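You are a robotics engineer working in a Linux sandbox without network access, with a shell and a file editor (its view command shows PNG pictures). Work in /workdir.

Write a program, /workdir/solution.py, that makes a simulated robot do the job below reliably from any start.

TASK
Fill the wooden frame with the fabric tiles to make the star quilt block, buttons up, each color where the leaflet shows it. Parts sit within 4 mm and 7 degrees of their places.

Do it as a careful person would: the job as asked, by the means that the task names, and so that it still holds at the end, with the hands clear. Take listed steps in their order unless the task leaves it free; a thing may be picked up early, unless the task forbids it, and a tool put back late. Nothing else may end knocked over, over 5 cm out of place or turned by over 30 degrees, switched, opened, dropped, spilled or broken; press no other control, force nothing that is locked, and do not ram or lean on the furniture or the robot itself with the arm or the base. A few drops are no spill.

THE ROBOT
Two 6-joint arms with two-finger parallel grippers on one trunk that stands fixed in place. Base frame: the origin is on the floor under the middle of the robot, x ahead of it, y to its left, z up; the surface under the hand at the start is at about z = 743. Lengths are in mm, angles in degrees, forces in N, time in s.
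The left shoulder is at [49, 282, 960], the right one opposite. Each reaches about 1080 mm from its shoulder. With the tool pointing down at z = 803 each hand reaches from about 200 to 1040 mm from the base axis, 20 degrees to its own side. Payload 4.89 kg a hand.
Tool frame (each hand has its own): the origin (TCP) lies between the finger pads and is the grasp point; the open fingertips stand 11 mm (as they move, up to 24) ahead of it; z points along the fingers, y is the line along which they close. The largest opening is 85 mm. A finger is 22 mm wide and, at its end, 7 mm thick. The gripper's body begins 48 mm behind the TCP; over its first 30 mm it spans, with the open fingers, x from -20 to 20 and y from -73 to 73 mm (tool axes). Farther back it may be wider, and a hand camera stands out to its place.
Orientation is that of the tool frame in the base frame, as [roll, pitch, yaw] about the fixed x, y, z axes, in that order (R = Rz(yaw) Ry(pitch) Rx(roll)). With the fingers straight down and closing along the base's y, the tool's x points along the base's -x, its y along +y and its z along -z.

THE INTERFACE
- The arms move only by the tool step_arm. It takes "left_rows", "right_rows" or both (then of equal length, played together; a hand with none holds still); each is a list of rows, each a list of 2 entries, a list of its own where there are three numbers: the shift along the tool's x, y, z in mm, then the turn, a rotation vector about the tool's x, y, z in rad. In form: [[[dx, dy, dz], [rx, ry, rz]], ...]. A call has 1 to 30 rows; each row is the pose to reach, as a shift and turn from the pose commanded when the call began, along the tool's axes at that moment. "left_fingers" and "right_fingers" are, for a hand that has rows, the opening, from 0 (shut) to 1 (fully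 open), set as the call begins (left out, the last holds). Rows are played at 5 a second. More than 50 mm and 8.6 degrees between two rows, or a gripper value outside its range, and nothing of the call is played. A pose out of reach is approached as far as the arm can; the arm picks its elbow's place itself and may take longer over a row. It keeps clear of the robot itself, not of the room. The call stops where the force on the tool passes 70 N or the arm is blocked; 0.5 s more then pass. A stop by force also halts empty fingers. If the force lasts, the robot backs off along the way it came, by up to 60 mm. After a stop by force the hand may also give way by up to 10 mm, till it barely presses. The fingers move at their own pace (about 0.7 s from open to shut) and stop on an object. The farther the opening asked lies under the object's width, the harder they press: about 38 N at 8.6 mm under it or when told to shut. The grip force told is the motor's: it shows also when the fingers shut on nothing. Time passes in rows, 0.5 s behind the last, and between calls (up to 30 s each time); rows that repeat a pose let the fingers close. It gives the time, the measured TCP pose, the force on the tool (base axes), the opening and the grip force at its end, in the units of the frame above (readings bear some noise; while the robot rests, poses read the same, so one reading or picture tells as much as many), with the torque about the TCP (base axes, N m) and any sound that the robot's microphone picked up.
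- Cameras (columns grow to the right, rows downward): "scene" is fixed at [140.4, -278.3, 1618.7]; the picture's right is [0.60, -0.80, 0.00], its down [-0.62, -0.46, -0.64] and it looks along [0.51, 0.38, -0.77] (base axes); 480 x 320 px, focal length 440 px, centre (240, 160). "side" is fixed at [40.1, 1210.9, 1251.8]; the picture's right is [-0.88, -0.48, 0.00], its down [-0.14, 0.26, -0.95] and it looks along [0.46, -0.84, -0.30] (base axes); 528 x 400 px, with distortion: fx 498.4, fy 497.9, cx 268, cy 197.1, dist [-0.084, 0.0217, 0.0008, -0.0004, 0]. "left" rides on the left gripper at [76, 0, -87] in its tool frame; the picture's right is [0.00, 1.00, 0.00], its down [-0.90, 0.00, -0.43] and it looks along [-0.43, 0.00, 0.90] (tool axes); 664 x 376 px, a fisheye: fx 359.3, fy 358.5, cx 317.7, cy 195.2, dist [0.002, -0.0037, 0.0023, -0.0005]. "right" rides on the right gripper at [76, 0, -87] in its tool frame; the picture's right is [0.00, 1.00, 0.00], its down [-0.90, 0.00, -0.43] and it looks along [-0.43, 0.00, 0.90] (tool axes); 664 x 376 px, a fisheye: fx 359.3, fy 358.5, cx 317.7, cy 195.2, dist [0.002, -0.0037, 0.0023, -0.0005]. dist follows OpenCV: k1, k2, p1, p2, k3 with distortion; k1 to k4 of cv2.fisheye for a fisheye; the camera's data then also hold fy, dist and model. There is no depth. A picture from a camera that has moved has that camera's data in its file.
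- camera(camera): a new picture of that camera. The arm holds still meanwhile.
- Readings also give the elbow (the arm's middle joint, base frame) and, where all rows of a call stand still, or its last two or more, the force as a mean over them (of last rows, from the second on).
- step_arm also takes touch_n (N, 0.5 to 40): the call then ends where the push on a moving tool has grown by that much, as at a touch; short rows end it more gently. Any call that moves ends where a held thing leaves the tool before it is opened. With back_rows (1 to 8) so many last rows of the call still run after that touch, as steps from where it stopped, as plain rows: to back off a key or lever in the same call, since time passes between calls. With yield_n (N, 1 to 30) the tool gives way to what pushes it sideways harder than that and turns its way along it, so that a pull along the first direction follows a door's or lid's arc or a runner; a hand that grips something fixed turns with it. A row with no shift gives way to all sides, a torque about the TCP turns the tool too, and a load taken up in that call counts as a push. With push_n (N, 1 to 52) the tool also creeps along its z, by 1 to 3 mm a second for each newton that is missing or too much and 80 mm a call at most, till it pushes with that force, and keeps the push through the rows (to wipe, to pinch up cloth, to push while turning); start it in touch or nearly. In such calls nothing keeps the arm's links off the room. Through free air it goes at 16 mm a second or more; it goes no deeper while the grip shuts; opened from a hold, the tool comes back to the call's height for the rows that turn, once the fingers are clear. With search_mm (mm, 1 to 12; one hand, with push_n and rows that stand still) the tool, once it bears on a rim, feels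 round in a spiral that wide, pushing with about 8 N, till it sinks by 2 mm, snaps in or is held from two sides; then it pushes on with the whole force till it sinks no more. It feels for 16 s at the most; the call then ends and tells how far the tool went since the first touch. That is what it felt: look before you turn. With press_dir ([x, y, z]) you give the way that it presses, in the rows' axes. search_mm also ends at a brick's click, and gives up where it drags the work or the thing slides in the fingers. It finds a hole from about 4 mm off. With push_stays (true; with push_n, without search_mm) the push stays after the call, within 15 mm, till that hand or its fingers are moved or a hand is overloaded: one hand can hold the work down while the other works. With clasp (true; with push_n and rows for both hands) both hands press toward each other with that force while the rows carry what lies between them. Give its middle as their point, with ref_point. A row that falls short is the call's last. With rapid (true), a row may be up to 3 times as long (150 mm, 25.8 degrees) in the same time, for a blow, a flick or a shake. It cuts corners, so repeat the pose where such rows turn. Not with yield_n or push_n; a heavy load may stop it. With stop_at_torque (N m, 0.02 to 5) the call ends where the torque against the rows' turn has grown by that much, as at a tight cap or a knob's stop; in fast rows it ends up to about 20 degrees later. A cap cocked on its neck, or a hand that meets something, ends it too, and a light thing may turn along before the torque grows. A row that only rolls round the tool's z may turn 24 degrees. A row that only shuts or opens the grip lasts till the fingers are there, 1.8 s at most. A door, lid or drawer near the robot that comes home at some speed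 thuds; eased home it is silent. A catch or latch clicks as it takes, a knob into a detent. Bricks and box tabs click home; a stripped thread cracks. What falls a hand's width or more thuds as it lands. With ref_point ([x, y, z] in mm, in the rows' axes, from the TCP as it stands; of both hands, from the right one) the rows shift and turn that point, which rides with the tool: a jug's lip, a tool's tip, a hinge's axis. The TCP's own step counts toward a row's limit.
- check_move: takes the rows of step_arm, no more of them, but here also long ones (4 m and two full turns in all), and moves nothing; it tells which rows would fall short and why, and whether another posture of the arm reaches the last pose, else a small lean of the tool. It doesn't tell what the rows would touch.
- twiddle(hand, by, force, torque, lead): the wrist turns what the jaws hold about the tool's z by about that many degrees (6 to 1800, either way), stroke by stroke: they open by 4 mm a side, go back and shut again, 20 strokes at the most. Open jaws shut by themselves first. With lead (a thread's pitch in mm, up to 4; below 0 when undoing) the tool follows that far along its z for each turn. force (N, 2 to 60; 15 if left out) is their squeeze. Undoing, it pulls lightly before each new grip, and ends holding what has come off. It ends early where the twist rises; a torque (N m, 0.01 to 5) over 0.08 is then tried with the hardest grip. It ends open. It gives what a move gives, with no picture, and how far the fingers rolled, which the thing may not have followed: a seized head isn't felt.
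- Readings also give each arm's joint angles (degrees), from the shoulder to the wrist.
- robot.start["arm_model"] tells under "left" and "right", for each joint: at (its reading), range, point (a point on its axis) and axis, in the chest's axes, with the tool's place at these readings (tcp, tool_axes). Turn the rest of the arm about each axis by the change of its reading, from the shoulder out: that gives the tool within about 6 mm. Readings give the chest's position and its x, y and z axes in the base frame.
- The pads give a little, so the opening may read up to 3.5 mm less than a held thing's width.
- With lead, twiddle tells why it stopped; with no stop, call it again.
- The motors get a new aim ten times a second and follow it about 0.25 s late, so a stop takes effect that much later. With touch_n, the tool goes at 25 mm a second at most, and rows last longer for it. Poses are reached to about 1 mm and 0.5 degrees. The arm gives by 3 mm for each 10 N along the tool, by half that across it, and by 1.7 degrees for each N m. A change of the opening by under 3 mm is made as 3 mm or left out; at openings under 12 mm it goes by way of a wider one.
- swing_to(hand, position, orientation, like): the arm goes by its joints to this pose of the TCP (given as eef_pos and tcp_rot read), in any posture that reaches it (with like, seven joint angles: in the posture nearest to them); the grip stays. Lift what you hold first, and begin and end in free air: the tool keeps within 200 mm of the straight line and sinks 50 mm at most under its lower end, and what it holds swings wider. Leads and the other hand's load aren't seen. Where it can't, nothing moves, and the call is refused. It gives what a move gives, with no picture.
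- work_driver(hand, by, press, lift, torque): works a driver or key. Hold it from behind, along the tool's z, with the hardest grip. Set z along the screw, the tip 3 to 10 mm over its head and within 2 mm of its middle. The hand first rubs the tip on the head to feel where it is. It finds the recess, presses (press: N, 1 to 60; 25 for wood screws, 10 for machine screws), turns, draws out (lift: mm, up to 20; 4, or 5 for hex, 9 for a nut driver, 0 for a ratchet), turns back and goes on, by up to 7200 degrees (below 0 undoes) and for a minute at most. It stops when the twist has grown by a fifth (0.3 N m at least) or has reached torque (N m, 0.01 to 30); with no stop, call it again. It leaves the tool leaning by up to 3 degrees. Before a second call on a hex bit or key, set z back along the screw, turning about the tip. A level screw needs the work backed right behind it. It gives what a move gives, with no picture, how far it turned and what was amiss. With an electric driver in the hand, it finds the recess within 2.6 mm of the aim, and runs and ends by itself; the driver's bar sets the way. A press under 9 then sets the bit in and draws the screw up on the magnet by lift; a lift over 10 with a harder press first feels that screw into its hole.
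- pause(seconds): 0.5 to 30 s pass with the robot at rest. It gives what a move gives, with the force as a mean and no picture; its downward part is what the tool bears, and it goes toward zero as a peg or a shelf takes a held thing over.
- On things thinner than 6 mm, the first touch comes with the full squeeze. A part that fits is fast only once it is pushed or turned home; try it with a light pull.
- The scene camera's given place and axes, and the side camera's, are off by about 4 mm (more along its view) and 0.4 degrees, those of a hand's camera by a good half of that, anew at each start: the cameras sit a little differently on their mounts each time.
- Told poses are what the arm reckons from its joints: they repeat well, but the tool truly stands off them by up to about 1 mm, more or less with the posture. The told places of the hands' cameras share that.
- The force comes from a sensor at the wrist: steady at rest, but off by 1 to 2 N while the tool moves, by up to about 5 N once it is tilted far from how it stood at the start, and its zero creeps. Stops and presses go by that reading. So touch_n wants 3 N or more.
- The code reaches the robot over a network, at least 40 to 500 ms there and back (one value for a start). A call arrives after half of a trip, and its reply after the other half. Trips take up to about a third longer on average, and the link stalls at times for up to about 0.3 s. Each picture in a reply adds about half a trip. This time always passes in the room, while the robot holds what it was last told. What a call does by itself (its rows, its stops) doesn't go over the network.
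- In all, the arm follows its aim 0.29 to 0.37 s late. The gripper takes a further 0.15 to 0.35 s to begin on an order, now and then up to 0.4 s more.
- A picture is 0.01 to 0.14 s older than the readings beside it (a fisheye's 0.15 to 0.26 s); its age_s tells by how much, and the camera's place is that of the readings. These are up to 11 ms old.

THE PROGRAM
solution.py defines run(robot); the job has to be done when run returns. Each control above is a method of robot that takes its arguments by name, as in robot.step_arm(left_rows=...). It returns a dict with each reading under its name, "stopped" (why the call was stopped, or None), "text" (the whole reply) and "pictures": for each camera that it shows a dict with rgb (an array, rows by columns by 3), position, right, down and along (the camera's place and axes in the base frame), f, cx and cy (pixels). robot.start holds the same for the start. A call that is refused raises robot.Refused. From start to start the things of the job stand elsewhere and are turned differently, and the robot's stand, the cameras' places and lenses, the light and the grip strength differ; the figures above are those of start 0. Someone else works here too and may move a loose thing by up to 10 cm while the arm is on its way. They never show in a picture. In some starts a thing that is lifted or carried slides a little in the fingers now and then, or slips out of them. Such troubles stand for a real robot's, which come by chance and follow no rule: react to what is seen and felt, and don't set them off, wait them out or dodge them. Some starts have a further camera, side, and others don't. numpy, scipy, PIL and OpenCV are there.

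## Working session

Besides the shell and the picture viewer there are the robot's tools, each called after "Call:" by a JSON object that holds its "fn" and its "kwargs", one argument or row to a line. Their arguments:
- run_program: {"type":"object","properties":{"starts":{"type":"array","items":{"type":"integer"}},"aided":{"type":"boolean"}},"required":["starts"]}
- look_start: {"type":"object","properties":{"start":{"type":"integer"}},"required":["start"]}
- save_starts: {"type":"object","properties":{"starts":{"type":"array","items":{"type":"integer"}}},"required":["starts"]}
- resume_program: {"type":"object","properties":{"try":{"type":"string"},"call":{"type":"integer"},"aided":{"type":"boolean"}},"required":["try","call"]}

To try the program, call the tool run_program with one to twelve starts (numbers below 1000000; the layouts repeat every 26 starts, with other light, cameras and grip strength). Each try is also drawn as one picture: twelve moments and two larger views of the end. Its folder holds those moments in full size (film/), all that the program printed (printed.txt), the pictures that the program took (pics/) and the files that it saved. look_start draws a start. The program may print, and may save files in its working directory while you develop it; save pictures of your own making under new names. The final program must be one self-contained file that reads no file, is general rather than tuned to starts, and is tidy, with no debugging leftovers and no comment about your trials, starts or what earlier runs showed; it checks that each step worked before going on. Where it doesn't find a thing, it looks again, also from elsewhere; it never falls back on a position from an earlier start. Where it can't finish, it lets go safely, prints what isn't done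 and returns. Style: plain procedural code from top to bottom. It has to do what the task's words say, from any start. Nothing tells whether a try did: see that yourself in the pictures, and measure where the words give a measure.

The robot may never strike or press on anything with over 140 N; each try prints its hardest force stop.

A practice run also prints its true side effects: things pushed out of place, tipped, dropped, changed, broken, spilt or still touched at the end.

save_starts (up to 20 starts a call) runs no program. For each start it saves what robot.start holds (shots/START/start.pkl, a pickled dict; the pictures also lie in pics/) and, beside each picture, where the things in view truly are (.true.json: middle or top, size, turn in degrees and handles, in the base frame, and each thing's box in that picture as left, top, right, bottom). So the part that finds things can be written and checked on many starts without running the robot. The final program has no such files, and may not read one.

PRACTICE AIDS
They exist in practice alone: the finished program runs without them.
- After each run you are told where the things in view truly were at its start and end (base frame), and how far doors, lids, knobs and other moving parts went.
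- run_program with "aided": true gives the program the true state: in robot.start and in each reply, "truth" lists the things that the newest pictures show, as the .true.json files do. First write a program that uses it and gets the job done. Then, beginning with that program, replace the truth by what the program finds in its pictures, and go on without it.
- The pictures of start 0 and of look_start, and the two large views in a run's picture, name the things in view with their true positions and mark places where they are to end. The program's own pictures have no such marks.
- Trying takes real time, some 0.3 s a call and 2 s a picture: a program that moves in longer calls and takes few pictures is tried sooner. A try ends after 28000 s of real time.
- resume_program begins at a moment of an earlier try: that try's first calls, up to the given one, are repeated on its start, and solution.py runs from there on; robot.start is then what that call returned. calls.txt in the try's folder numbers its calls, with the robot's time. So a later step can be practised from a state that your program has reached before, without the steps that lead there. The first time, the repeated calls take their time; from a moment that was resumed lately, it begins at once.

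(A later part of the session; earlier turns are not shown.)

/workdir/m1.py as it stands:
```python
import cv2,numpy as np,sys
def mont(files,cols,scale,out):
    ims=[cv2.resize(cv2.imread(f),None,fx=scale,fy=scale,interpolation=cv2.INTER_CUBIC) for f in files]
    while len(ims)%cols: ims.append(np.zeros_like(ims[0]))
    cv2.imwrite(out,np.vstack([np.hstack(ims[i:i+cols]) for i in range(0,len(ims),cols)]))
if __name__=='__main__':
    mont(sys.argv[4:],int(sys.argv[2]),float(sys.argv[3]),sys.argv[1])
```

View /workdir/v/a.png

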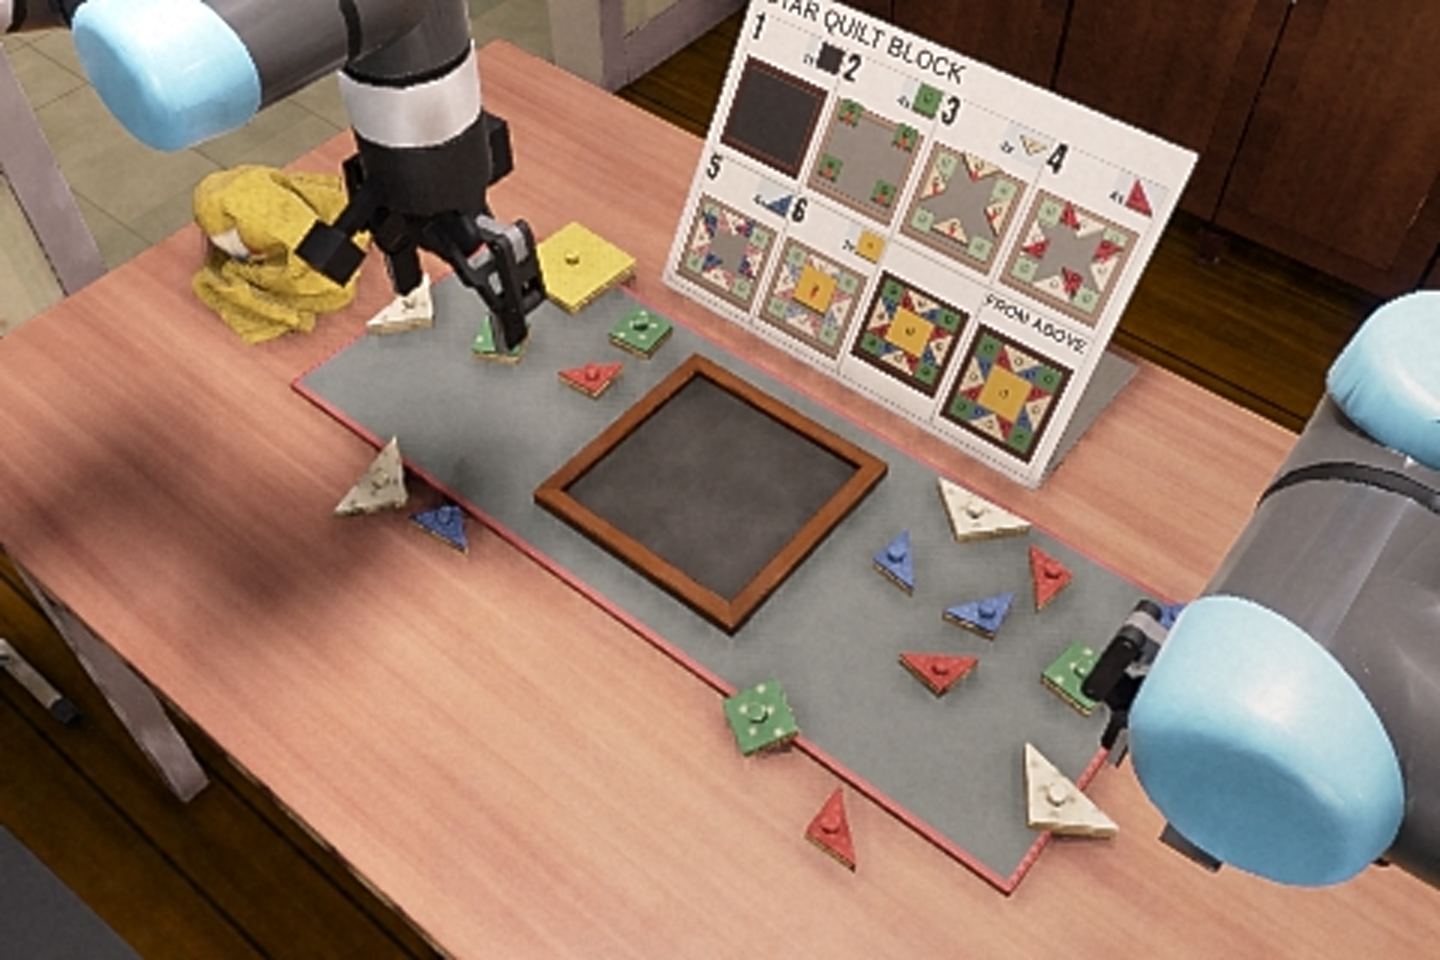

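View /workdir/v/b.png

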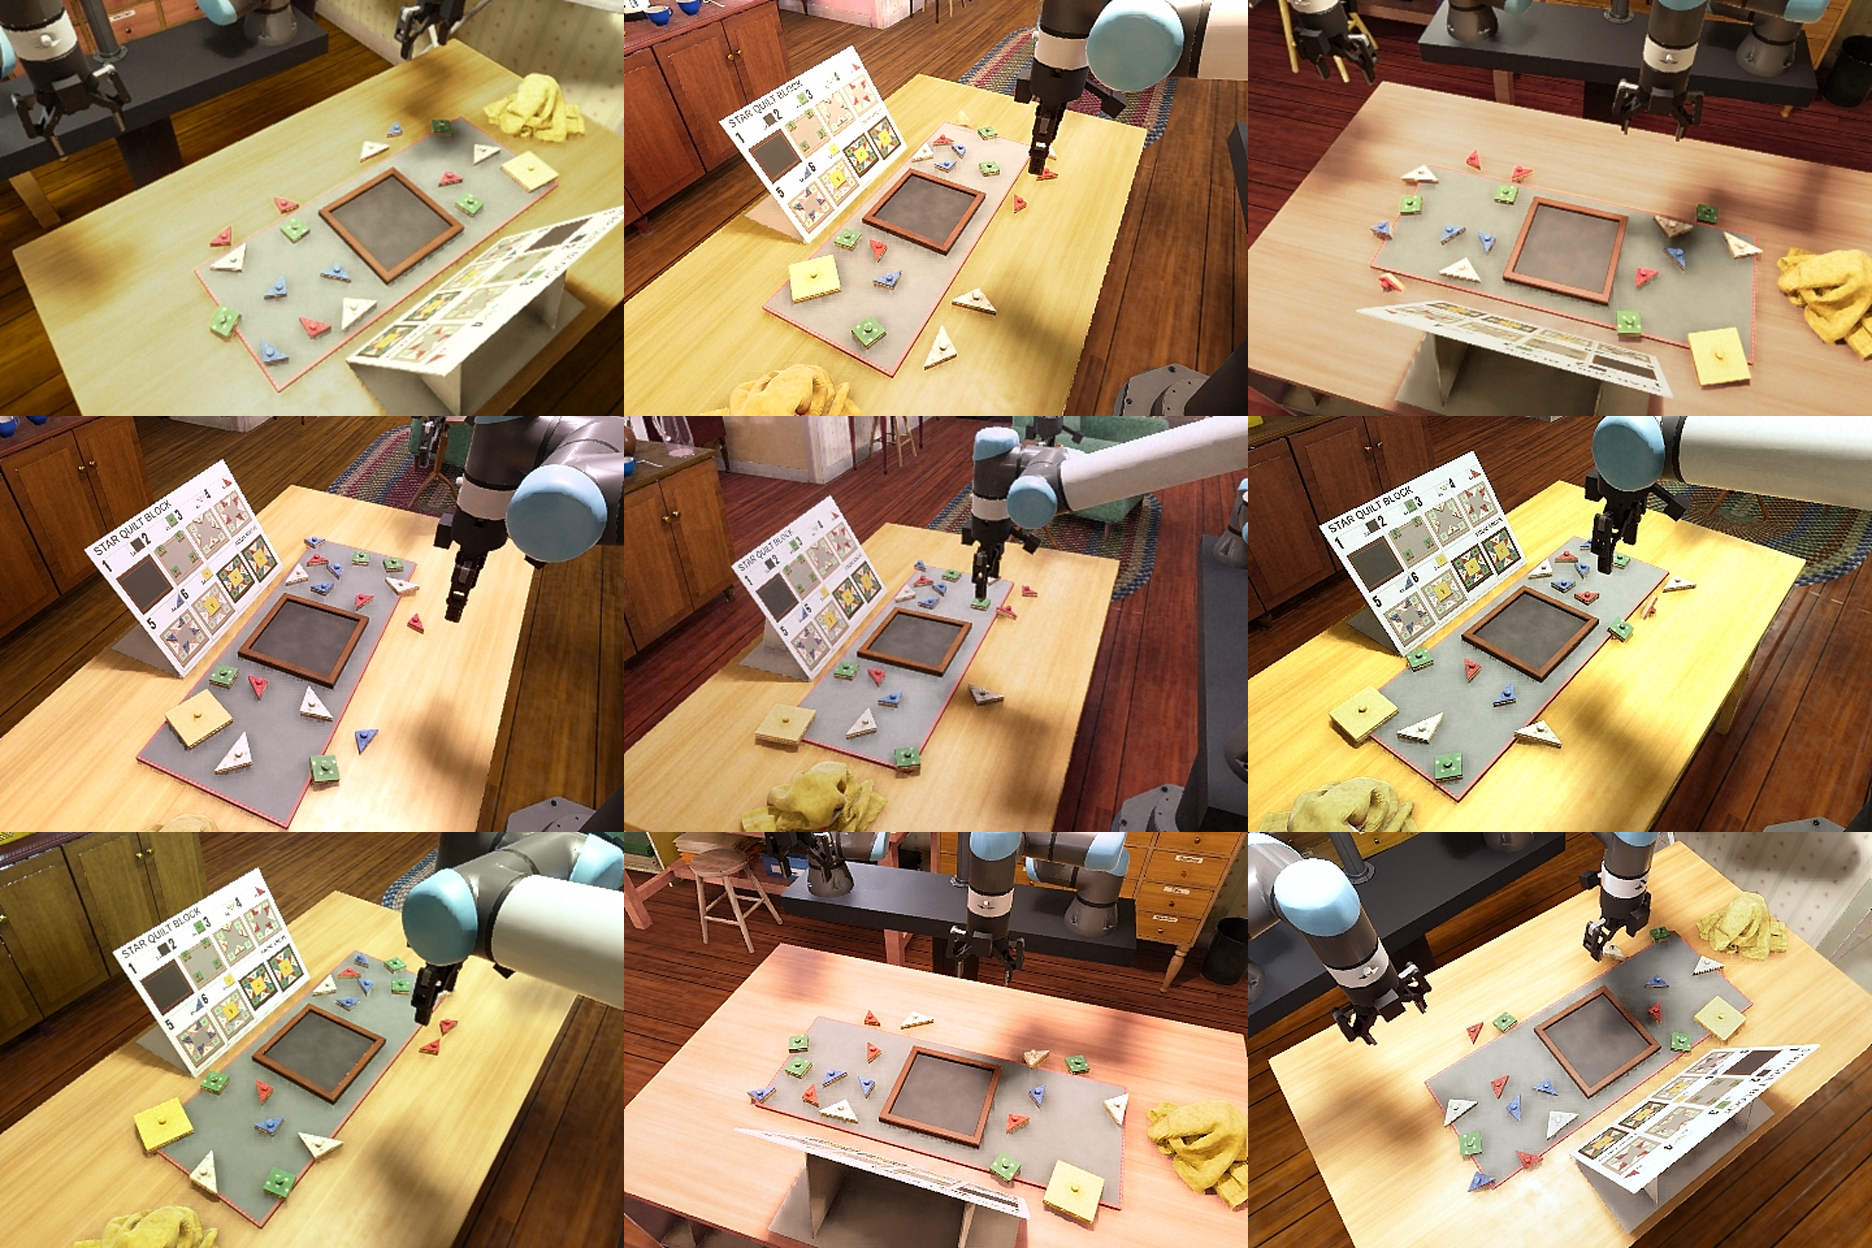

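```bash
cd /workdir; cat > tr.py <<'E'
import json,glob,pickle,numpy as np
def truth(s):
    T={}
    for f in glob.glob(f'shots/{s}/pics/*.true.json'):
        for t in json.load(open(f))['things']:
            T[(t['name'],tuple(t.get('centre',t.get('top',[]))))]=t
    return list(T.values())
if __name__=='__main__':
    allp=[]
    for s in range(26):
        T=truth(s); d=pickle.load(open(f'shots/{s}/start.pkl','rb'))
        fr=[t for t in T if t['name']=='block frame'][0]
        print(s,len(T),fr['centre'],fr['size'],fr['yaw'],fr['foot_top_z'],list(d['pictures']),d['left_eef_pos'],d['right_eef_pos'],d['left_tcp_rot'],d['right_tcp_rot'])
        p=d['pictures']['left'];print('    ',p['f'],p['cx'],p['cy'],p['rgb'].shape,p.get('model'),p.get('dist'),p['position']-d['left_eef_pos'],p['along'])
        print('    ',[(t['name'][:9],t['centre'],t['tilt']) for t in T if t['tilt']>0], set((t['name'],tuple(t['size'])) for t in T) if s in(0,1) else '')
        allp+=[t['centre'] for t in T]
    allp=np.array(allp);print(allp.min(0),allp.max(0))
E
python3 tr.py; python3 m1.py v/b.png 3 1 shots/{1,2,3,4,5,6,7,8,9,10,11,12}/pics/000_left.png
```

```text
0 16 [705.0, 153.0, 762.0] [213.0, 213.0, 19.0] -92.0 [753.0, 772.0] ['scene', 'right', 'left', 'side'] [551.1, 246.2, 1027.9] [516.3, -292.0, 1034.7] [180.0, 0.0, -180.0] [180.0, 0.0, 180.0]
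     359.3 317.7 195.2 (376, 664, 3) fisheye [ 0.002  -0.0037  0.0023 -0.0005] [-75.5  -1.3  87.4] [ 4.299e-01  9.000e-04 -9.029e-01]
     [('small squ', [548.0, -8.0, 765.0], 20), ('large tri', [539.0, 374.0, 759.0], 13)] {('small triangle tile', (44.0, 44.0, 26.0)), ('large triangle tile', (88.0, 44.0, 26.0)), ('block frame', (213.0, 213.0, 19.0)), ('small square tile', (44.0, 44.0, 26.0)), ('large square tile', (89.0, 89.0, 26.0))}
1 16 [765.0, 278.0, 764.0] [213.0, 213.0, 19.0] -87.0 [755.0, 774.0] ['scene', 'right', 'left', 'side'] [623.9, 437.6, 1037.3] [535.4, -167.9, 1059.0] [-180.0, 0.0, 179.9] [180.0, 0.1, -180.0]
     359.3 317.7 195.2 (376, 664, 3) fisheye [ 0.002  -0.0037  0.0023 -0.0005] [-75.   -1.3  87.5] [ 0.4315 -0.0022 -0.9021]
     [('small squ', [770.0, -111.0, 766.0], 19)] {('small triangle tile', (44.0, 44.0, 26.0)), ('large triangle tile', (88.0, 44.0, 26.0)), ('block frame', (213.0, 213.0, 19.0)), ('small square tile', (44.0, 44.0, 26.0)), ('large square tile', (89.0, 89.0, 26.0))}
2 16 [870.0, 69.0, 758.0] [213.0, 213.0, 19.0] -97.0 [749.0, 768.0] ['scene', 'right', 'left', 'side'] [629.4, 172.2, 1044.7] [619.7, -437.1, 1041.5] [-180.0, 0.1, 180.0] [180.0, 0.0, 180.0]
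     359.3 317.7 195.2 (376, 664, 3) fisheye [ 0.002  -0.0037  0.0023 -0.0005] [-75.1  -1.6  87.2] [ 0.4332  0.0024 -0.9013]
     [] 
3 16 [752.0, -9.0, 767.0] [213.0, 213.0, 19.0] -95.0 [758.0, 777.0] ['scene', 'right', 'left', 'side'] [639.8, 117.9, 1012.9] [605.3, -476.3, 1020.8] [180.0, 0.0, 180.0] [180.0, 0.0, 180.0]
     359.3 317.7 195.2 (376, 664, 3) fisheye [ 0.002  -0.0037  0.0023 -0.0005] [-75.5  -1.5  87.5] [ 4.305e-01 -9.000e-04 -9.026e-01]
     [('large squ', [928.0, 293.0, 770.0], 10), ('small tri', [572.0, -149.0, 766.0], 15), ('small tri', [895.0, -346.0, 748.0], 90)] 
4 16 [818.0, 127.0, 769.0] [213.0, 213.0, 19.0] -89.0 [759.0, 778.0] ['scene', 'right', 'left', 'side'] [530.5, 180.0, 1019.6] [714.7, -336.5, 1009.7] [180.0, -0.1, -180.0] [-180.0, 0.0, 179.9]
     359.3 317.7 195.2 (376, 664, 3) fisheye [ 0.002  -0.0037  0.0023 -0.0005] [-75.5  -1.5  87.1] [ 0.4296 -0.001  -0.903 ]
     [('small squ', [652.0, 394.0, 769.0], 14)] 
5 16 [801.0, 228.0, 752.0] [213.0, 213.0, 19.0] -90.0 [742.0, 761.0] ['scene', 'right', 'left', 'side'] [615.5, 294.7, 979.7] [623.5, -247.4, 1038.3] [-180.0, 0.0, -180.0] [179.9, 0.0, -179.9]
     359.3 317.7 195.2 (376, 664, 3) fisheye [ 0.002  -0.0037  0.0023 -0.0005] [-75.5  -1.6  87.4] [ 4.289e-01 -3.000e-04 -9.033e-01]
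     [('small tri', [630.0, 29.0, 751.0], 18)] 
6 16 [847.0, 139.0, 762.0] [213.0, 213.0, 19.0] -96.0 [753.0, 772.0] ['scene', 'right', 'left', 'side'] [643.8, 189.8, 1060.3] [667.8, -338.7, 1036.7] [180.0, 0.0, -180.0] [-180.0, 0.0, 180.0]
     359.3 317.7 195.2 (376, 664, 3) fisheye [ 0.002  -0.0037  0.0023 -0.0005] [-75.5  -1.6  87.5] [ 4.297e-01 -6.000e-04 -9.030e-01]
     [('small squ', [679.0, 38.0, 762.0], 20), ('large tri', [695.0, 352.0, 758.0], 11), ('small tri', [647.0, -53.0, 763.0], 114)] 
7 16 [793.0, 46.0, 760.0] [213.0, 213.0, 19.0] -92.0 [751.0, 770.0] ['scene', 'right', 'left', 'side'] [549.7, 106.3, 1060.5] [502.6, -328.4, 1062.9] [-180.0, 0.0, 179.9] [-180.0, 0.0, -180.0]
     359.3 317.7 195.2 (376, 664, 3) fisheye [ 0.002  -0.0037  0.0023 -0.0005] [-75.3  -1.4  87.3] [ 4.289e-01  3.000e-04 -9.034e-01]
     [] 
8 16 [760.0, 156.0, 760.0] [213.0, 213.0, 19.0] -92.0 [751.0, 770.0] ['scene', 'right', 'left', 'side'] [626.8, 199.2, 990.8] [517.7, -215.5, 1091.1] [180.0, 0.1, 179.8] [-179.8, 0.1, -179.9]
     359.3 317.7 195.2 (376, 664, 3) fisheye [ 0.002  -0.0037  0.0023 -0.0005] [-75.5  -1.4  87.5] [ 0.4293 -0.0011 -0.9031]
     [('large tri', [598.0, 326.0, 758.0], 20)] 
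9 16 [724.0, 161.0, 769.0] [213.0, 213.0, 19.0] -95.0 [759.0, 778.0] ['scene', 'right', 'left', 'side'] [680.0, 223.3, 1023.2] [589.4, -192.8, 1066.6] [-180.0, 0.1, 180.0] [-179.9, 0.0, -180.0]
     359.3 317.7 195.2 (376, 664, 3) fisheye [ 0.002  -0.0037  0.0023 -0.0005] [-75.3  -1.6  87.5] [ 0.4312  0.002  -0.9022]
     [('small squ', [600.0, 506.0, 770.0], 18), ('small squ', [545.0, 27.0, 768.0], 15), ('large tri', [551.0, 377.0, 765.0], 10)] 
10 16 [775.0, 117.0, 764.0] [213.0, 213.0, 19.0] -90.0 [755.0, 774.0] ['scene', 'right', 'left', 'side'] [515.5, 219.1, 1093.5] [592.1, -221.4, 1061.7] [-180.0, 0.0, -180.0] [-180.0, 0.0, 180.0]
     359.3 317.7 195.2 (376, 664, 3) fisheye [ 0.002  -0.0037  0.0023 -0.0005] [-75.1  -1.5  87.3] [ 0.4307 -0.0016 -0.9025]
     [('small squ', [602.0, 422.0, 763.0], 13), ('small squ', [816.0, -270.0, 767.0], 19)] 
11 16 [843.0, 190.0, 754.0] [213.0, 213.0, 19.0] -91.0 [745.0, 764.0] ['scene', 'right', 'left', 'side'] [543.5, 318.3, 1040.6] [699.7, -339.3, 994.6] [180.0, 0.0, 180.0] [-180.0, 0.1, -180.0]
     359.3 317.7 195.2 (376, 664, 3) fisheye [ 0.002  -0.0037  0.0023 -0.0005] [-75.4  -1.3  87.4] [ 4.301e-01  4.000e-04 -9.028e-01]
     [('small squ', [698.0, 579.0, 755.0], 23), ('small squ', [858.0, -198.0, 756.0], 19)] 
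12 16 [775.0, 238.0, 760.0] [213.0, 213.0, 19.0] -89.0 [750.0, 769.0] ['scene', 'right', 'left', 'side'] [642.9, 242.8, 1096.4] [531.6, -177.6, 1094.2] [180.0, 0.1, -180.0] [180.0, 0.0, -180.0]
     359.3 317.7 195.2 (376, 664, 3) fisheye [ 0.002  -0.0037  0.0023 -0.0005] [-75.5  -1.5  87.1] [ 0.431  -0.0013 -0.9023]
     [] 
13 16 [791.0, 286.0, 757.0] [213.0, 213.0, 19.0] -88.0 [747.0, 766.0] ['scene', 'right', 'left', 'side'] [589.7, 370.0, 1085.1] [544.0, -133.6, 1063.9] [179.9, 0.0, 180.0] [179.8, -0.2, 179.8]
     359.3 317.7 195.2 (376, 664, 3) fisheye [ 0.002  -0.0037  0.0023 -0.0005] [-75.3  -1.9  87.2] [ 0.4302  0.0015 -0.9027]
     [('large tri', [625.0, 532.0, 758.0], 14)] 
14 16 [757.0, 127.0, 751.0] [213.0, 213.0, 19.0] -86.0 [741.0, 760.0] ['scene', 'right', 'left', 'side'] [624.4, 227.5, 1070.1] [572.5, -206.7, 1014.9] [-180.0, 0.0, 180.0] [180.0, 0.0, -180.0]
     359.3 317.7 195.2 (376, 664, 3) fisheye [ 0.002  -0.0037  0.0023 -0.0005] [-75.3  -1.6  87. ] [ 4.312e-01 -1.000e-04 -9.023e-01]
     [('small squ', [618.0, -38.0, 754.0], 22)] 
15 16 [772.0, 102.0, 768.0] [213.0, 213.0, 19.0] -92.0 [759.0, 778.0] ['scene', 'right', 'left', 'side'] [535.8, 165.0, 1014.5] [582.4, -357.9, 1072.0] [180.0, 0.0, 179.9] [-180.0, 0.1, 179.9]
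     359.3 317.7 195.2 (376, 664, 3) fisheye [ 0.002  -0.0037  0.0023 -0.0005] [-75.1  -1.4  87.3] [ 4.288e-01 -5.000e-04 -9.035e-01]
     [('small squ', [596.0, -11.0, 767.0], 15), ('large tri', [620.0, 281.0, 770.0], 12), ('large tri', [622.0, -280.0, 772.0], 38)] 
16 16 [743.0, 261.0, 752.0] [213.0, 213.0, 19.0] -90.0 [743.0, 762.0] ['scene', 'right', 'left', 'side'] [531.6, 308.6, 1031.4] [546.7, -125.5, 998.2] [180.0, 0.0, 179.9] [180.0, 0.0, -180.0]
     359.3 317.7 195.2 (376, 664, 3) fisheye [ 0.002  -0.0037  0.0023 -0.0005] [-74.9  -1.4  87.5] [ 4.298e-01 -1.000e-04 -9.029e-01]
     [] 
17 16 [774.0, 148.0, 764.0] [213.0, 213.0, 19.0] -96.0 [755.0, 774.0] ['scene', 'right', 'left', 'side'] [667.8, 308.1, 1046.8] [572.8, -213.9, 1062.7] [180.0, 0.0, -180.0] [-180.0, 0.0, -180.0]
     359.3 317.7 195.2 (376, 664, 3) fisheye [ 0.002  -0.0037  0.0023 -0.0005] [-75.1  -1.6  87.4] [ 4.303e-01 -6.000e-04 -9.027e-01]
     [('large squ', [955.0, 414.0, 767.0], 10)] 
18 16 [817.0, 182.0, 760.0] [213.0, 213.0, 19.0] -93.0 [750.0, 769.0] ['scene', 'right', 'left', 'side'] [650.8, 340.7, 1025.8] [551.0, -239.8, 1073.9] [-180.0, 0.0, 179.8] [180.0, 0.0, 180.0]
     359.3 317.7 195.2 (376, 664, 3) fisheye [ 0.002  -0.0037  0.0023 -0.0005] [-75.   -1.4  87.4] [ 0.4305 -0.0016 -0.9026]
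     [('small squ', [866.0, -208.0, 762.0], 19)] 
19 16 [759.0, 173.0, 768.0] [213.0, 213.0, 19.0] -93.0 [759.0, 778.0] ['scene', 'right', 'left', 'side'] [625.8, 329.7, 1016.8] [636.2, -312.0, 1026.9] [180.0, 0.0, -180.0] [180.0, 0.0, 179.9]
     359.3 317.7 195.2 (376, 664, 3) fisheye [ 0.002  -0.0037  0.0023 -0.0005] [-75.5  -1.3  87.5] [ 4.310e-01 -7.000e-04 -9.024e-01]
     [('large tri', [592.0, 337.0, 765.0], 12)] 
20 16 [744.0, 168.0, 756.0] [213.0, 213.0, 19.0] -86.0 [747.0, 766.0] ['scene', 'right', 'left', 'side'] [694.0, 285.4, 1039.0] [534.1, -170.5, 1001.8] [-179.9, -0.1, -179.9] [180.0, 0.0, -180.0]
     359.3 317.7 195.2 (376, 664, 3) fisheye [ 0.002  -0.0037  0.0023 -0.0005] [-75.1  -1.4  87.2] [ 4.297e-01  4.000e-04 -9.030e-01]
     [('large tri', [567.0, 387.0, 756.0], 20)] 
21 16 [834.0, -1.0, 762.0] [213.0, 213.0, 19.0] -95.0 [753.0, 772.0] ['scene', 'right', 'left', 'side'] [539.2, 153.8, 1065.8] [558.3, -448.7, 999.9] [-180.0, 0.0, -179.8] [-180.0, 0.0, 180.0]
     359.3 317.7 195.2 (376, 664, 3) fisheye [ 0.002  -0.0037  0.0023 -0.0005] [-75.4  -1.8  87.4] [ 4.288e-01 -1.000e-04 -9.035e-01]
     [] 
22 16 [749.0, 302.0, 768.0] [213.0, 213.0, 19.0] -84.0 [758.0, 777.0] ['scene', 'right', 'left', 'side'] [568.8, 379.9, 1088.1] [555.8, -72.4, 1058.3] [-180.0, -0.1, 180.0] [179.9, 0.0, -180.0]
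     359.3 317.7 195.2 (376, 664, 3) fisheye [ 0.002  -0.0037  0.0023 -0.0005] [-75.2  -1.6  87.5] [ 0.4294 -0.0011 -0.9031]
     [('small squ', [570.0, 401.0, 767.0], 12), ('large tri', [619.0, 18.0, 767.0], 28), ('small tri', [617.0, 104.0, 771.0], 35), ('small tri', [557.0, 506.0, 767.0], 15)] 
23 16 [808.0, 161.0, 753.0] [213.0, 213.0, 19.0] -94.0 [743.0, 762.0] ['scene', 'right', 'left', 'side'] [571.8, 190.0, 1001.4] [683.5, -395.7, 1012.9] [180.0, 0.0, 180.0] [180.0, 0.0, 179.9]
     359.3 317.7 195.2 (376, 664, 3) fisheye [ 0.002  -0.0037  0.0023 -0.0005] [-75.2  -1.5  87.2] [ 0.4296 -0.0011 -0.9031]
     [] 
24 16 [706.0, 159.0, 768.0] [213.0, 213.0, 19.0] -91.0 [758.0, 777.0] ['scene', 'right', 'left', 'side'] [561.4, 259.2, 1037.9] [626.2, -232.0, 1009.1] [180.0, -0.1, -180.0] [-180.0, 0.0, -180.0]
     359.3 317.7 195.2 (376, 664, 3) fisheye [ 0.002  -0.0037  0.0023 -0.0005] [-75.4  -1.4  87.5] [ 4.291e-01  1.000e-04 -9.033e-01]
     [] 
25 16 [778.0, 186.0, 753.0] [213.0, 213.0, 19.0] -94.0 [743.0, 762.0] ['scene', 'right', 'left', 'side'] [528.3, 338.1, 993.4] [583.6, -133.7, 1033.5] [180.0, 0.0, 180.0] [180.0, 0.0, -180.0]
     359.3 317.7 195.2 (376, 664, 3) fisheye [ 0.002  -0.0037  0.0023 -0.0005] [-75.3  -1.3  87.4] [ 0.4285 -0.0013 -0.9036]
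     [('large squ', [954.0, 490.0, 755.0], 10), ('small squ', [636.0, 526.0, 752.0], 12), ('small tri', [605.0, 15.0, 753.0], 19)] 
[ 519. -378.  745.] [999. 641. 773.]
```

View /workdir/v/b.png

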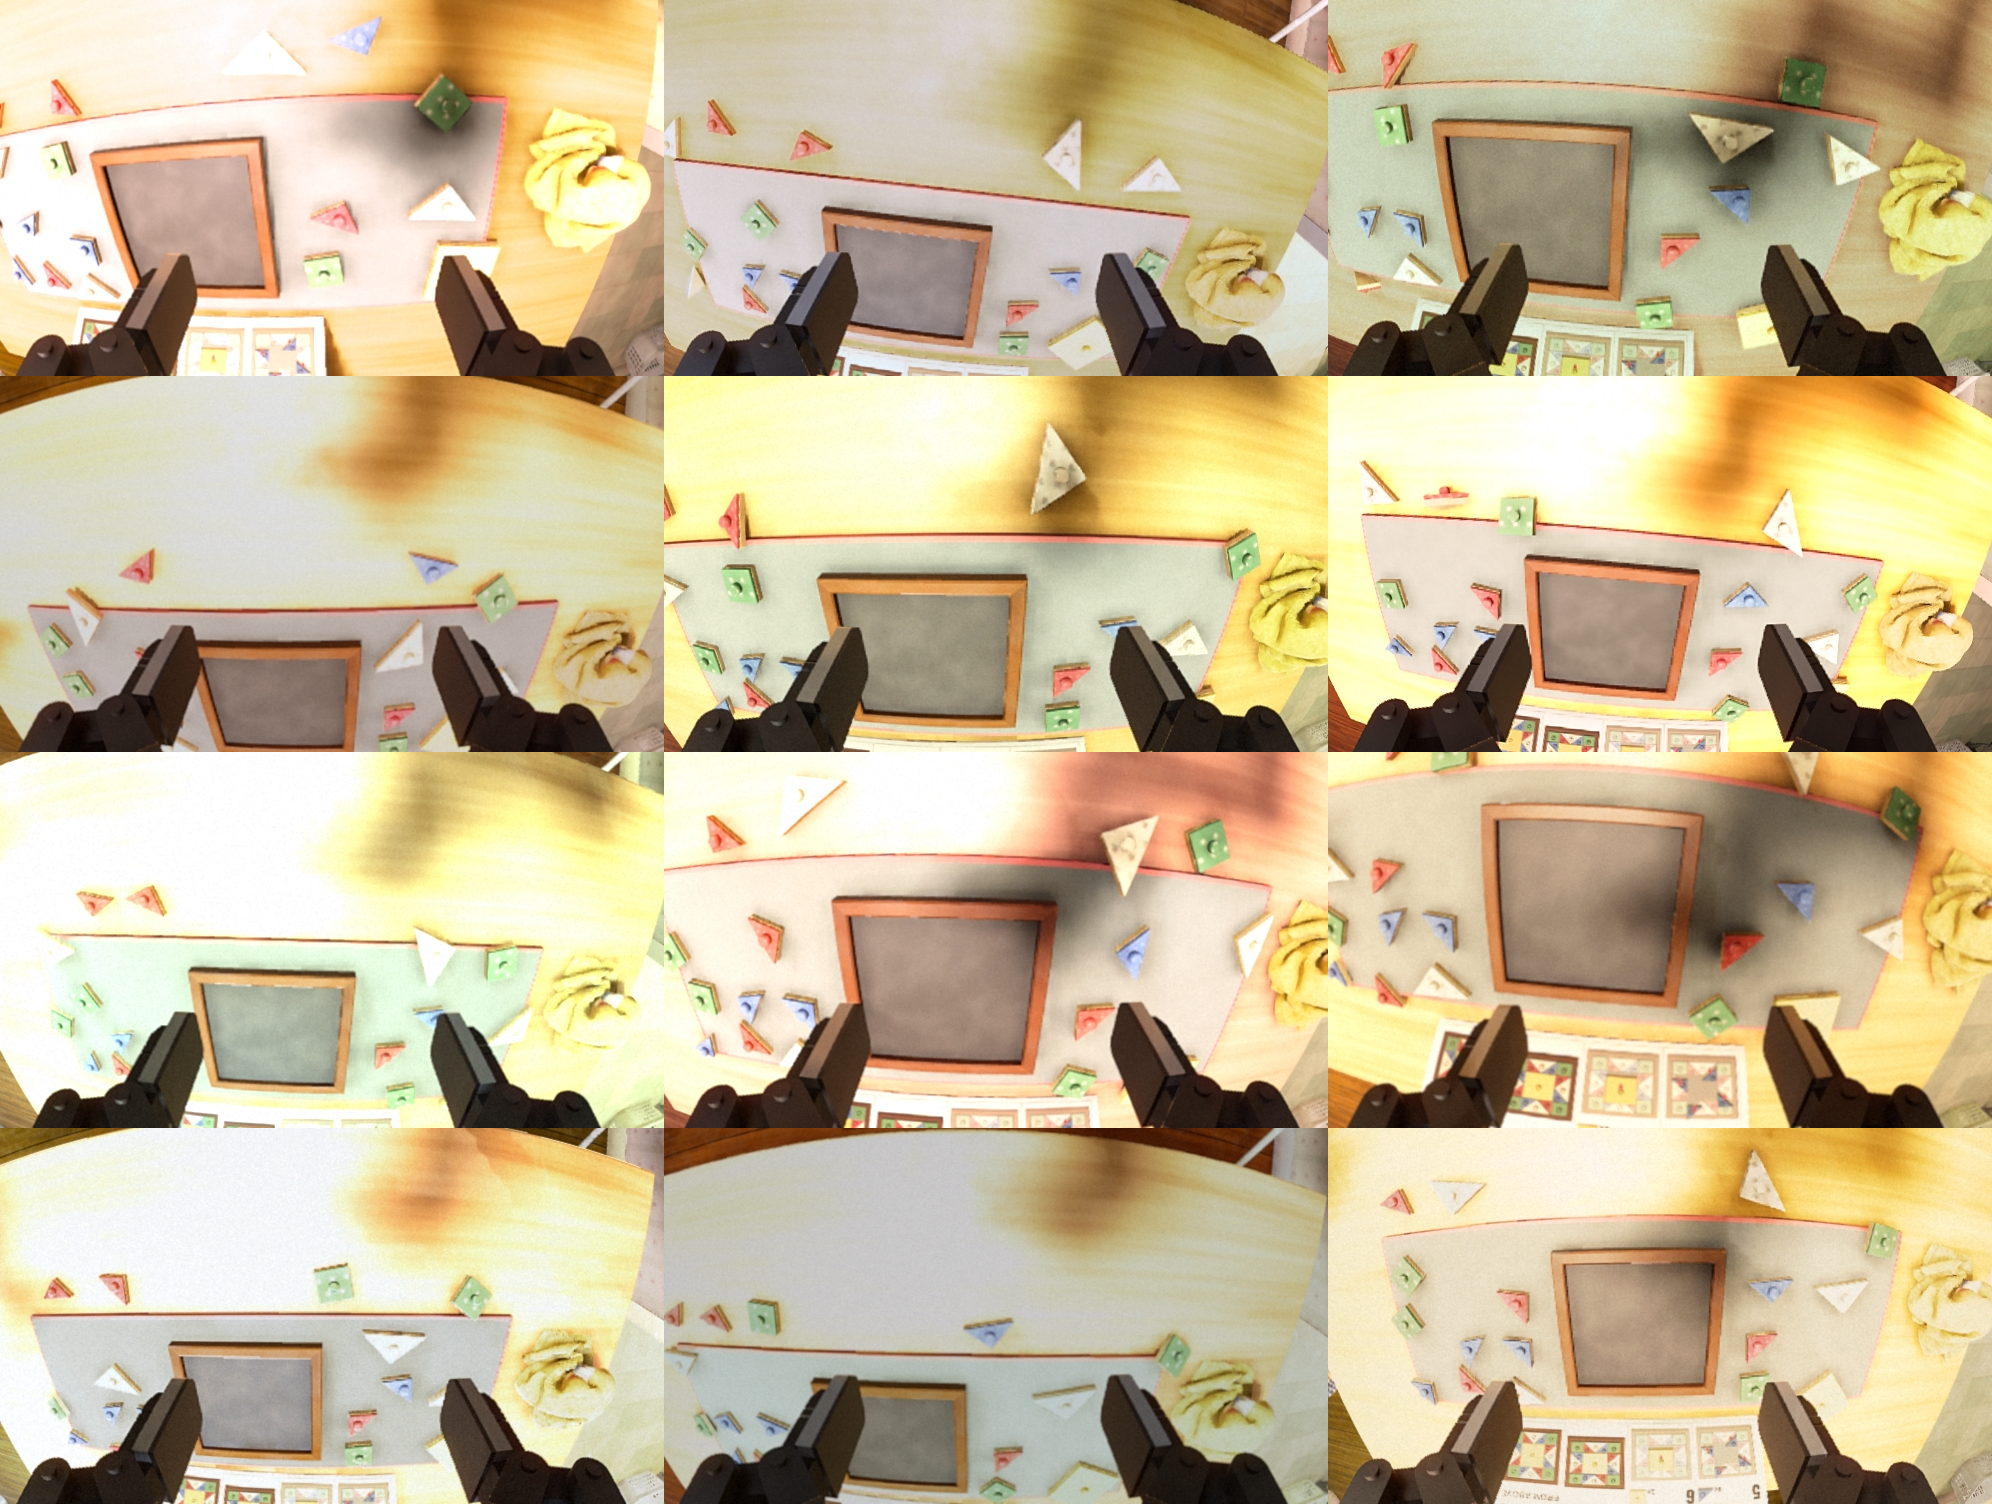

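```bash
cd /workdir; python3 - <<'E'
import pickle,numpy as np
for s in (0,1,2,5,9,21):
    d=pickle.load(open(f'shots/{s}/start.pkl','rb'))
    print(s,d['chest position'],d['chest axes'],d['arm_model']['left']['point'][0],d['arm_model']['right']['point'][0],d['left_joint angles'],d['right_joint angles'])
    for k in ('scene','side'):
        p=d['pictures'][k];print('  ',k,p['position'],p['along'],p['f'],p['rgb'].shape)
E
cat > solution.py <<'E'
import numpy as np, time, pickle
from scipy.spatial.transform import Rotation as Rot
def run(robot):
    st={'r':robot.start}
    def pose(h):
        r=st['r']; return np.array(r[h+'_eef_pos']),Rot.from_euler('xyz',r[h+'_tcp_rot'],degrees=True).as_matrix()
    def move(h,p,R,**k):
        p0,R0=pose(h)
        d=R0.T@(np.array(p)-p0); w=Rot.from_matrix(R0.T@R).as_rotvec()
        n=int(max(np.linalg.norm(d)/40,np.degrees(np.linalg.norm(w))/8))+1
        rows=[[(d*(i+1)/n).tolist(),(w*(i+1)/n).tolist()] for i in range(n)]
        t=time.time()
        st['r']=robot.step_arm(**{h+'_rows':rows},**k)
        print('move',time.time()-t,p,list(st['r'].keys()),list(st['r']['pictures']));print(st['r']['text'])
    def down(yaw,pitch=0): return Rot.from_euler('z',yaw,degrees=True).as_matrix()@np.diag([-1.,1,-1])@Rot.from_euler('y',pitch,degrees=True).as_matrix()
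    def cam(h):
        t=time.time(); r=robot.camera(camera=h); print('cam',time.time()-t,list(r.keys()),r['text']); return r
    print(robot.start.get('truth'))
    move('left',[705,153,900],down(0)); cam('left')
    move('left',[760,153,880],down(0,20)); cam('left')
    move('left',[760,100,880],down(0,-25)); cam('left')
    move('left',[820,40,850],down(0,-25)); cam('left')
    move('left',[745,322,880],down(0)); cam('left')
    move('left',[745,322,810],down(0)); cam('left')
    move('left',[745,322,810],down(0),left_fingers=0.35); cam('left')
    move('left',[745,322,810],down(0),left_fingers=0.0); cam('left')
    move('left',[727,415,810],down(0),left_fingers=1); cam('left')
    move('left',[706,506,810],down(0)); cam('left')
    move('left',[843,428,810],down(0)); r=cam('left')
    print(r.get('truth'))
    print(robot.check_move(left_rows=[[[-400,0,0],[0,0,0]]]))
E
```

```text
0 [0.1, 0.0, 960.0] [[1.0, 0.0, 0.0], [0.0, 1.0, 0.0], [0.0, 0.0, 1.0]] [60.0, 420.0, 0.0] [60.0, -420.0, 0.0] [4.6, 3.8, 0.0, 103.1, 106.9, 90.0, 4.6] [-0.8, -3.0, 0.0, 108.9, 105.9, 90.0, -0.8]
   scene [ 140.4 -278.3 1618.7] [ 0.5123  0.3803 -0.77  ] 439.6 (320, 480, 3)
   side [  40.1 1210.9 1251.8] [ 0.456  -0.839  -0.2969] 498.4 (400, 528, 3)
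1 [0.1, -0.1, 960.0] [[1.0, -0.0003, 0.0], [0.0003, 1.0, 0.0], [0.0, 0.0, 1.0]] [60.0, 420.0, 0.0] [60.0, -420.0, 0.0] [-15.6, 9.4, 0.0, 95.4, 104.7, 90.0, -15.6] [13.5, 5.1, 0.0, 97.0, 102.2, 90.0, 13.6]
   scene [1169.6 -195.3 1551.8] [-0.5235  0.358  -0.7732] 368.6 (320, 480, 3)
   side [ 332.9 1082.2 1105.4] [ 0.4182 -0.8698 -0.2618] 498.4 (400, 528, 3)
2 [-0.0, 0.1, 960.0] [[1.0, 0.0004, 0.0], [-0.0004, 1.0, 0.0], [0.0, 0.0, 1.0]] [60.0, 420.0, 0.0] [60.0, -420.0, 0.0] [11.1, 16.8, 0.0, 85.0, 101.9, 90.0, 11.1] [-15.6, 8.6, 0.0, 95.6, 104.2, 90.0, -15.6]
   scene [ 584.5  753.9 1431.1] [ 0.2645 -0.6909 -0.6728] 328.6 (320, 480, 3)
   side [ 126.5 -640.  1118.7] [ 0.7311  0.6238 -0.2763] 494.4 (400, 528, 3)
5 [-0.1, -0.1, 960.1] [[1.0, -0.0003, 0.0], [0.0003, 1.0, 0.0], [0.0, 0.0, 1.0]] [60.0, 420.0, 0.0] [60.0, -420.0, 0.0] [-0.9, 12.5, 0.0, 100.5, 113.0, 90.0, -0.9] [3.9, 12.7, 0.0, 91.2, 104.0, 90.0, 3.8]
   scene [ 357.3 1272.9 1546.5] [ 0.2967 -0.7769 -0.5554] 439.6 (320, 480, 3)
   side [-390.3 1350.9 1482.2] [ 0.6689 -0.6467 -0.3665] 498.4 (400, 528, 3)
9 [0.0, -0.2, 960.0] [[1.0, 0.0, 0.0], [0.0, 1.0, 0.0], [0.0, 0.0, 1.0]] [60.0, 420.0, 0.0] [60.0, -420.0, 0.0] [5.7, 21.4, 0.0, 82.0, 103.4, 90.0, 5.7] [9.8, 10.1, 0.0, 90.2, 100.3, 90.1, 9.8]
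   scene [1045.7 -234.3 1709.6] [-0.35    0.3036 -0.8862] 351.8 (320, 480, 3)
   side [ -20.7 -935.9 1319.4] [ 0.5416  0.7758 -0.3237] 498.4 (400, 528, 3)
21 [0.0, -0.1, 960.0] [[1.0, 0.0002, 0.0], [-0.0002, 1.0, 0.0], [0.0, 0.0, 1.0]] [60.0, 420.0, 0.0] [60.0, -420.0, 0.0] [14.9, 6.3, 0.0, 94.7, 101.0, 90.0, 15.1] [-18.9, 2.1, 0.0, 109.3, 111.4, 90.0, -18.9]
   scene [ 639.9  734.3 1482.4] [ 0.1159 -0.7228 -0.6813] 351.3 (320, 480, 3)
   side [ -19.3  979.4 1255.4] [ 0.6073 -0.7365 -0.2978] 498.4 (400, 528, 3)
```

Call:
{"fn": "run_program", "kwargs": {
  "starts": [0],
  "aided": true
}}

```text
start 0: the program ran to its end; ended at 24 s after 23 calls; force stops 0; side effects: none; picture: runs/003_start0/film.png
truly, at the start (base frame, mm): block frame middle [705.0, 153.0, 762.0], turned -92.0 degrees; large square tile middle [843.0, 428.0, 766.0], turned -5.0 degrees; small square tile middle [812.0, 317.0, 766.0], turned -86.0 degrees; small square tile middle [727.0, 415.0, 766.0], turned 27.0 degrees; small square tile middle [548.0, -8.0, 765.0], turned 145.0 degrees; small square tile middle [722.0, -183.0, 766.0], turned -99.0 degrees; large triangle tile middle [539.0, 374.0, 759.0], turned 6.0 degrees; large triangle tile middle [706.0, 506.0, 766.0], turned 3.0 degrees; large triangle tile middle [802.0, -41.0, 766.0], turned -89.0 degrees; large triangle tile middle [614.0, -213.0, 766.0], turned -104.0 degrees; small triangle tile middle [745.0, 322.0, 766.0], turned 3.0 degrees; small triangle tile middle [519.0, -106.0, 756.0], turned -91.0 degrees; small triangle tile middle [782.0, -110.0, 766.0], turned 80.0 degrees; small triangle tile middle [671.0, -88.0, 766.0], turned -12.0 degrees; small triangle tile middle [531.0,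 308.0, 756.0], turned 141.0 degrees; small triangle tile middle [736.0, -23.0, 766.0], turned -98.0 degrees
truly, at the end (base frame, mm): block frame middle [705.0, 153.0, 762.0], turned -92.0 degrees; large square tile middle [843.0, 428.0, 766.0], turned -5.0 degrees; small square tile middle [812.0, 317.0, 766.0], turned -86.0 degrees; small square tile middle [727.0, 415.0, 766.0], turned 27.0 degrees; small square tile middle [548.0, -8.0, 765.0], turned 145.0 degrees; small square tile middle [722.0, -183.0, 766.0], turned -99.0 degrees; large triangle tile middle [539.0, 374.0, 759.0], turned 6.0 degrees; large triangle tile middle [706.0, 506.0, 766.0], turned 3.0 degrees; large triangle tile middle [802.0, -41.0, 766.0], turned -89.0 degrees; large triangle tile middle [614.0, -213.0, 766.0], turned -104.0 degrees; small triangle tile middle [745.0, 322.0, 766.0], turned 3.0 degrees; small triangle tile middle [519.0, -106.0, 756.0], turned -91.0 degrees; small triangle tile middle [782.0, -110.0, 766.0], turned 80.0 degrees; small triangle tile middle [671.0, -88.0, 766.0], turned -12.0 degrees; small triangle tile middle [531.0, 308.0, 756.0], turned 141.0 degrees; small triangle tile middle [736.0, -23.0, 766.0], turned -98.0 degrees
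is at the shoulder); short by 261.0 mm and 0.0 degrees; no clear posture reaches the last pose from here)', 'truth': [{'name': 'block frame', 'centre': [705.0, 153.0, 762.0], 'size': [213.0, 213.0, 19.0], 'yaw': -92.0, 'tilt': 0, 'foot_top_z': [753.0, 772.0]}, {'name': 'large square tile', 'centre': [843.0, 428.0, 766.0], 'size': [89.0, 89.0, 26.0], 'yaw': -5.0, 'tilt': 0, 'foot_top_z': [753.0, 779.0]}, {'name': 'small square tile', 'centre': [812.0, 317.0, 766.0], 'size': [44.0, 44.0, 26.0], 'yaw': -86.0, 'tilt': 0, 'foot_top_z': [753.0, 779.0]}, {'name': 'small square tile', 'centre': [727.0, 415.0, 766.0], 'size': [44.0, 44.0, 26.0], 'yaw': 27.0, 'tilt': 0, 'foot_top_z': [753.0, 779.0]}, {'name': 'small square tile', 'centre': [548.0, -8.0, 765.0], 'size': [44.0, 44.0, 26.0], 'yaw': 145.0, 'tilt': 20, 'foot_top_z': [742.0, 787.0]}, {'name': 'small square tile', 'centre': [722.0, -183.0, 766.0], 'size': [44.0, 44.0, 26.0], 'yaw': -99.0, 'tilt': 0, 'foot_top_z': [753.0, 779.0]}, {'name': 'large triangle tile', 'centre': [539.0, 374.0, 759.0], 'size': [88.0, 44.0, 26.0], 'yaw': 6.0, 'tilt': 13, 'foot_top_z': [735.0, 783.0]}, {'name': 'large triangle tile', 'centre': [706.0, 506.0, 766.0], 'size': [88.0, 44.0, 26.0], 'yaw': 3.0, 'tilt': 0, 'foot_top_z': [753.0, 779.0]}, {'name': 'large triangle tile', 'centre': [802.0, -41.0, 766.0], 'size': [88.0, 44.0, 26.0], 'yaw': -89.0, 'tilt': 0, 'foot_top_z': [753.0, 779.0]}, {'name': 'large triangle tile', 'centre': [614.0, -213.0, 766.0], 'size': [88.0, 44.0, 26.0], 'yaw': -104.0, 'tilt': 0, 'foot_top_z': [753.0, 779.0]}, {'name': 'small triangle tile', 'centre': [745.0, 322.0, 766.0], 'size': [44.0, 44.0, 26.0], 'yaw': 3.0, 'tilt': 0, 'foot_top_z': [753.0, 779.0]}, {'name': 'small triangle tile', 'centre': [519.0, -106.0, 756.0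], 'size': [44.0, 44.0, 26.0], 'yaw': -91.0, 'tilt': 0, 'foot_top_z': [743.0, 769.0]}, {'name': 'small triangle tile', 'centre': [782.0, -110.0, 766.0], 'size': [44.0, 44.0, 26.0], 'yaw': 80.0, 'tilt': 0, 'foot_top_z': [753.0, 779.0]}, {'name': 'small triangle tile', 'centre': [671.0, -88.0, 766.0], 'size': [44.0, 44.0, 26.0], 'yaw': -12.0, 'tilt': 0, 'foot_top_z': [753.0, 779.0]}, {'name': 'small triangle tile', 'centre': [531.0, 308.0, 756.0], 'size': [44.0, 44.0, 26.0], 'yaw': 141.0, 'tilt': 0, 'foot_top_z': [743.0, 769.0]}, {'name': 'small triangle tile', 'centre': [736.0, -23.0, 766.0], 'size': [44.0, 44.0, 26.0], 'yaw': -98.0, 'tilt': 0, 'foot_top_z': [753.0, 779.0]}], 'pictures': {}}
```

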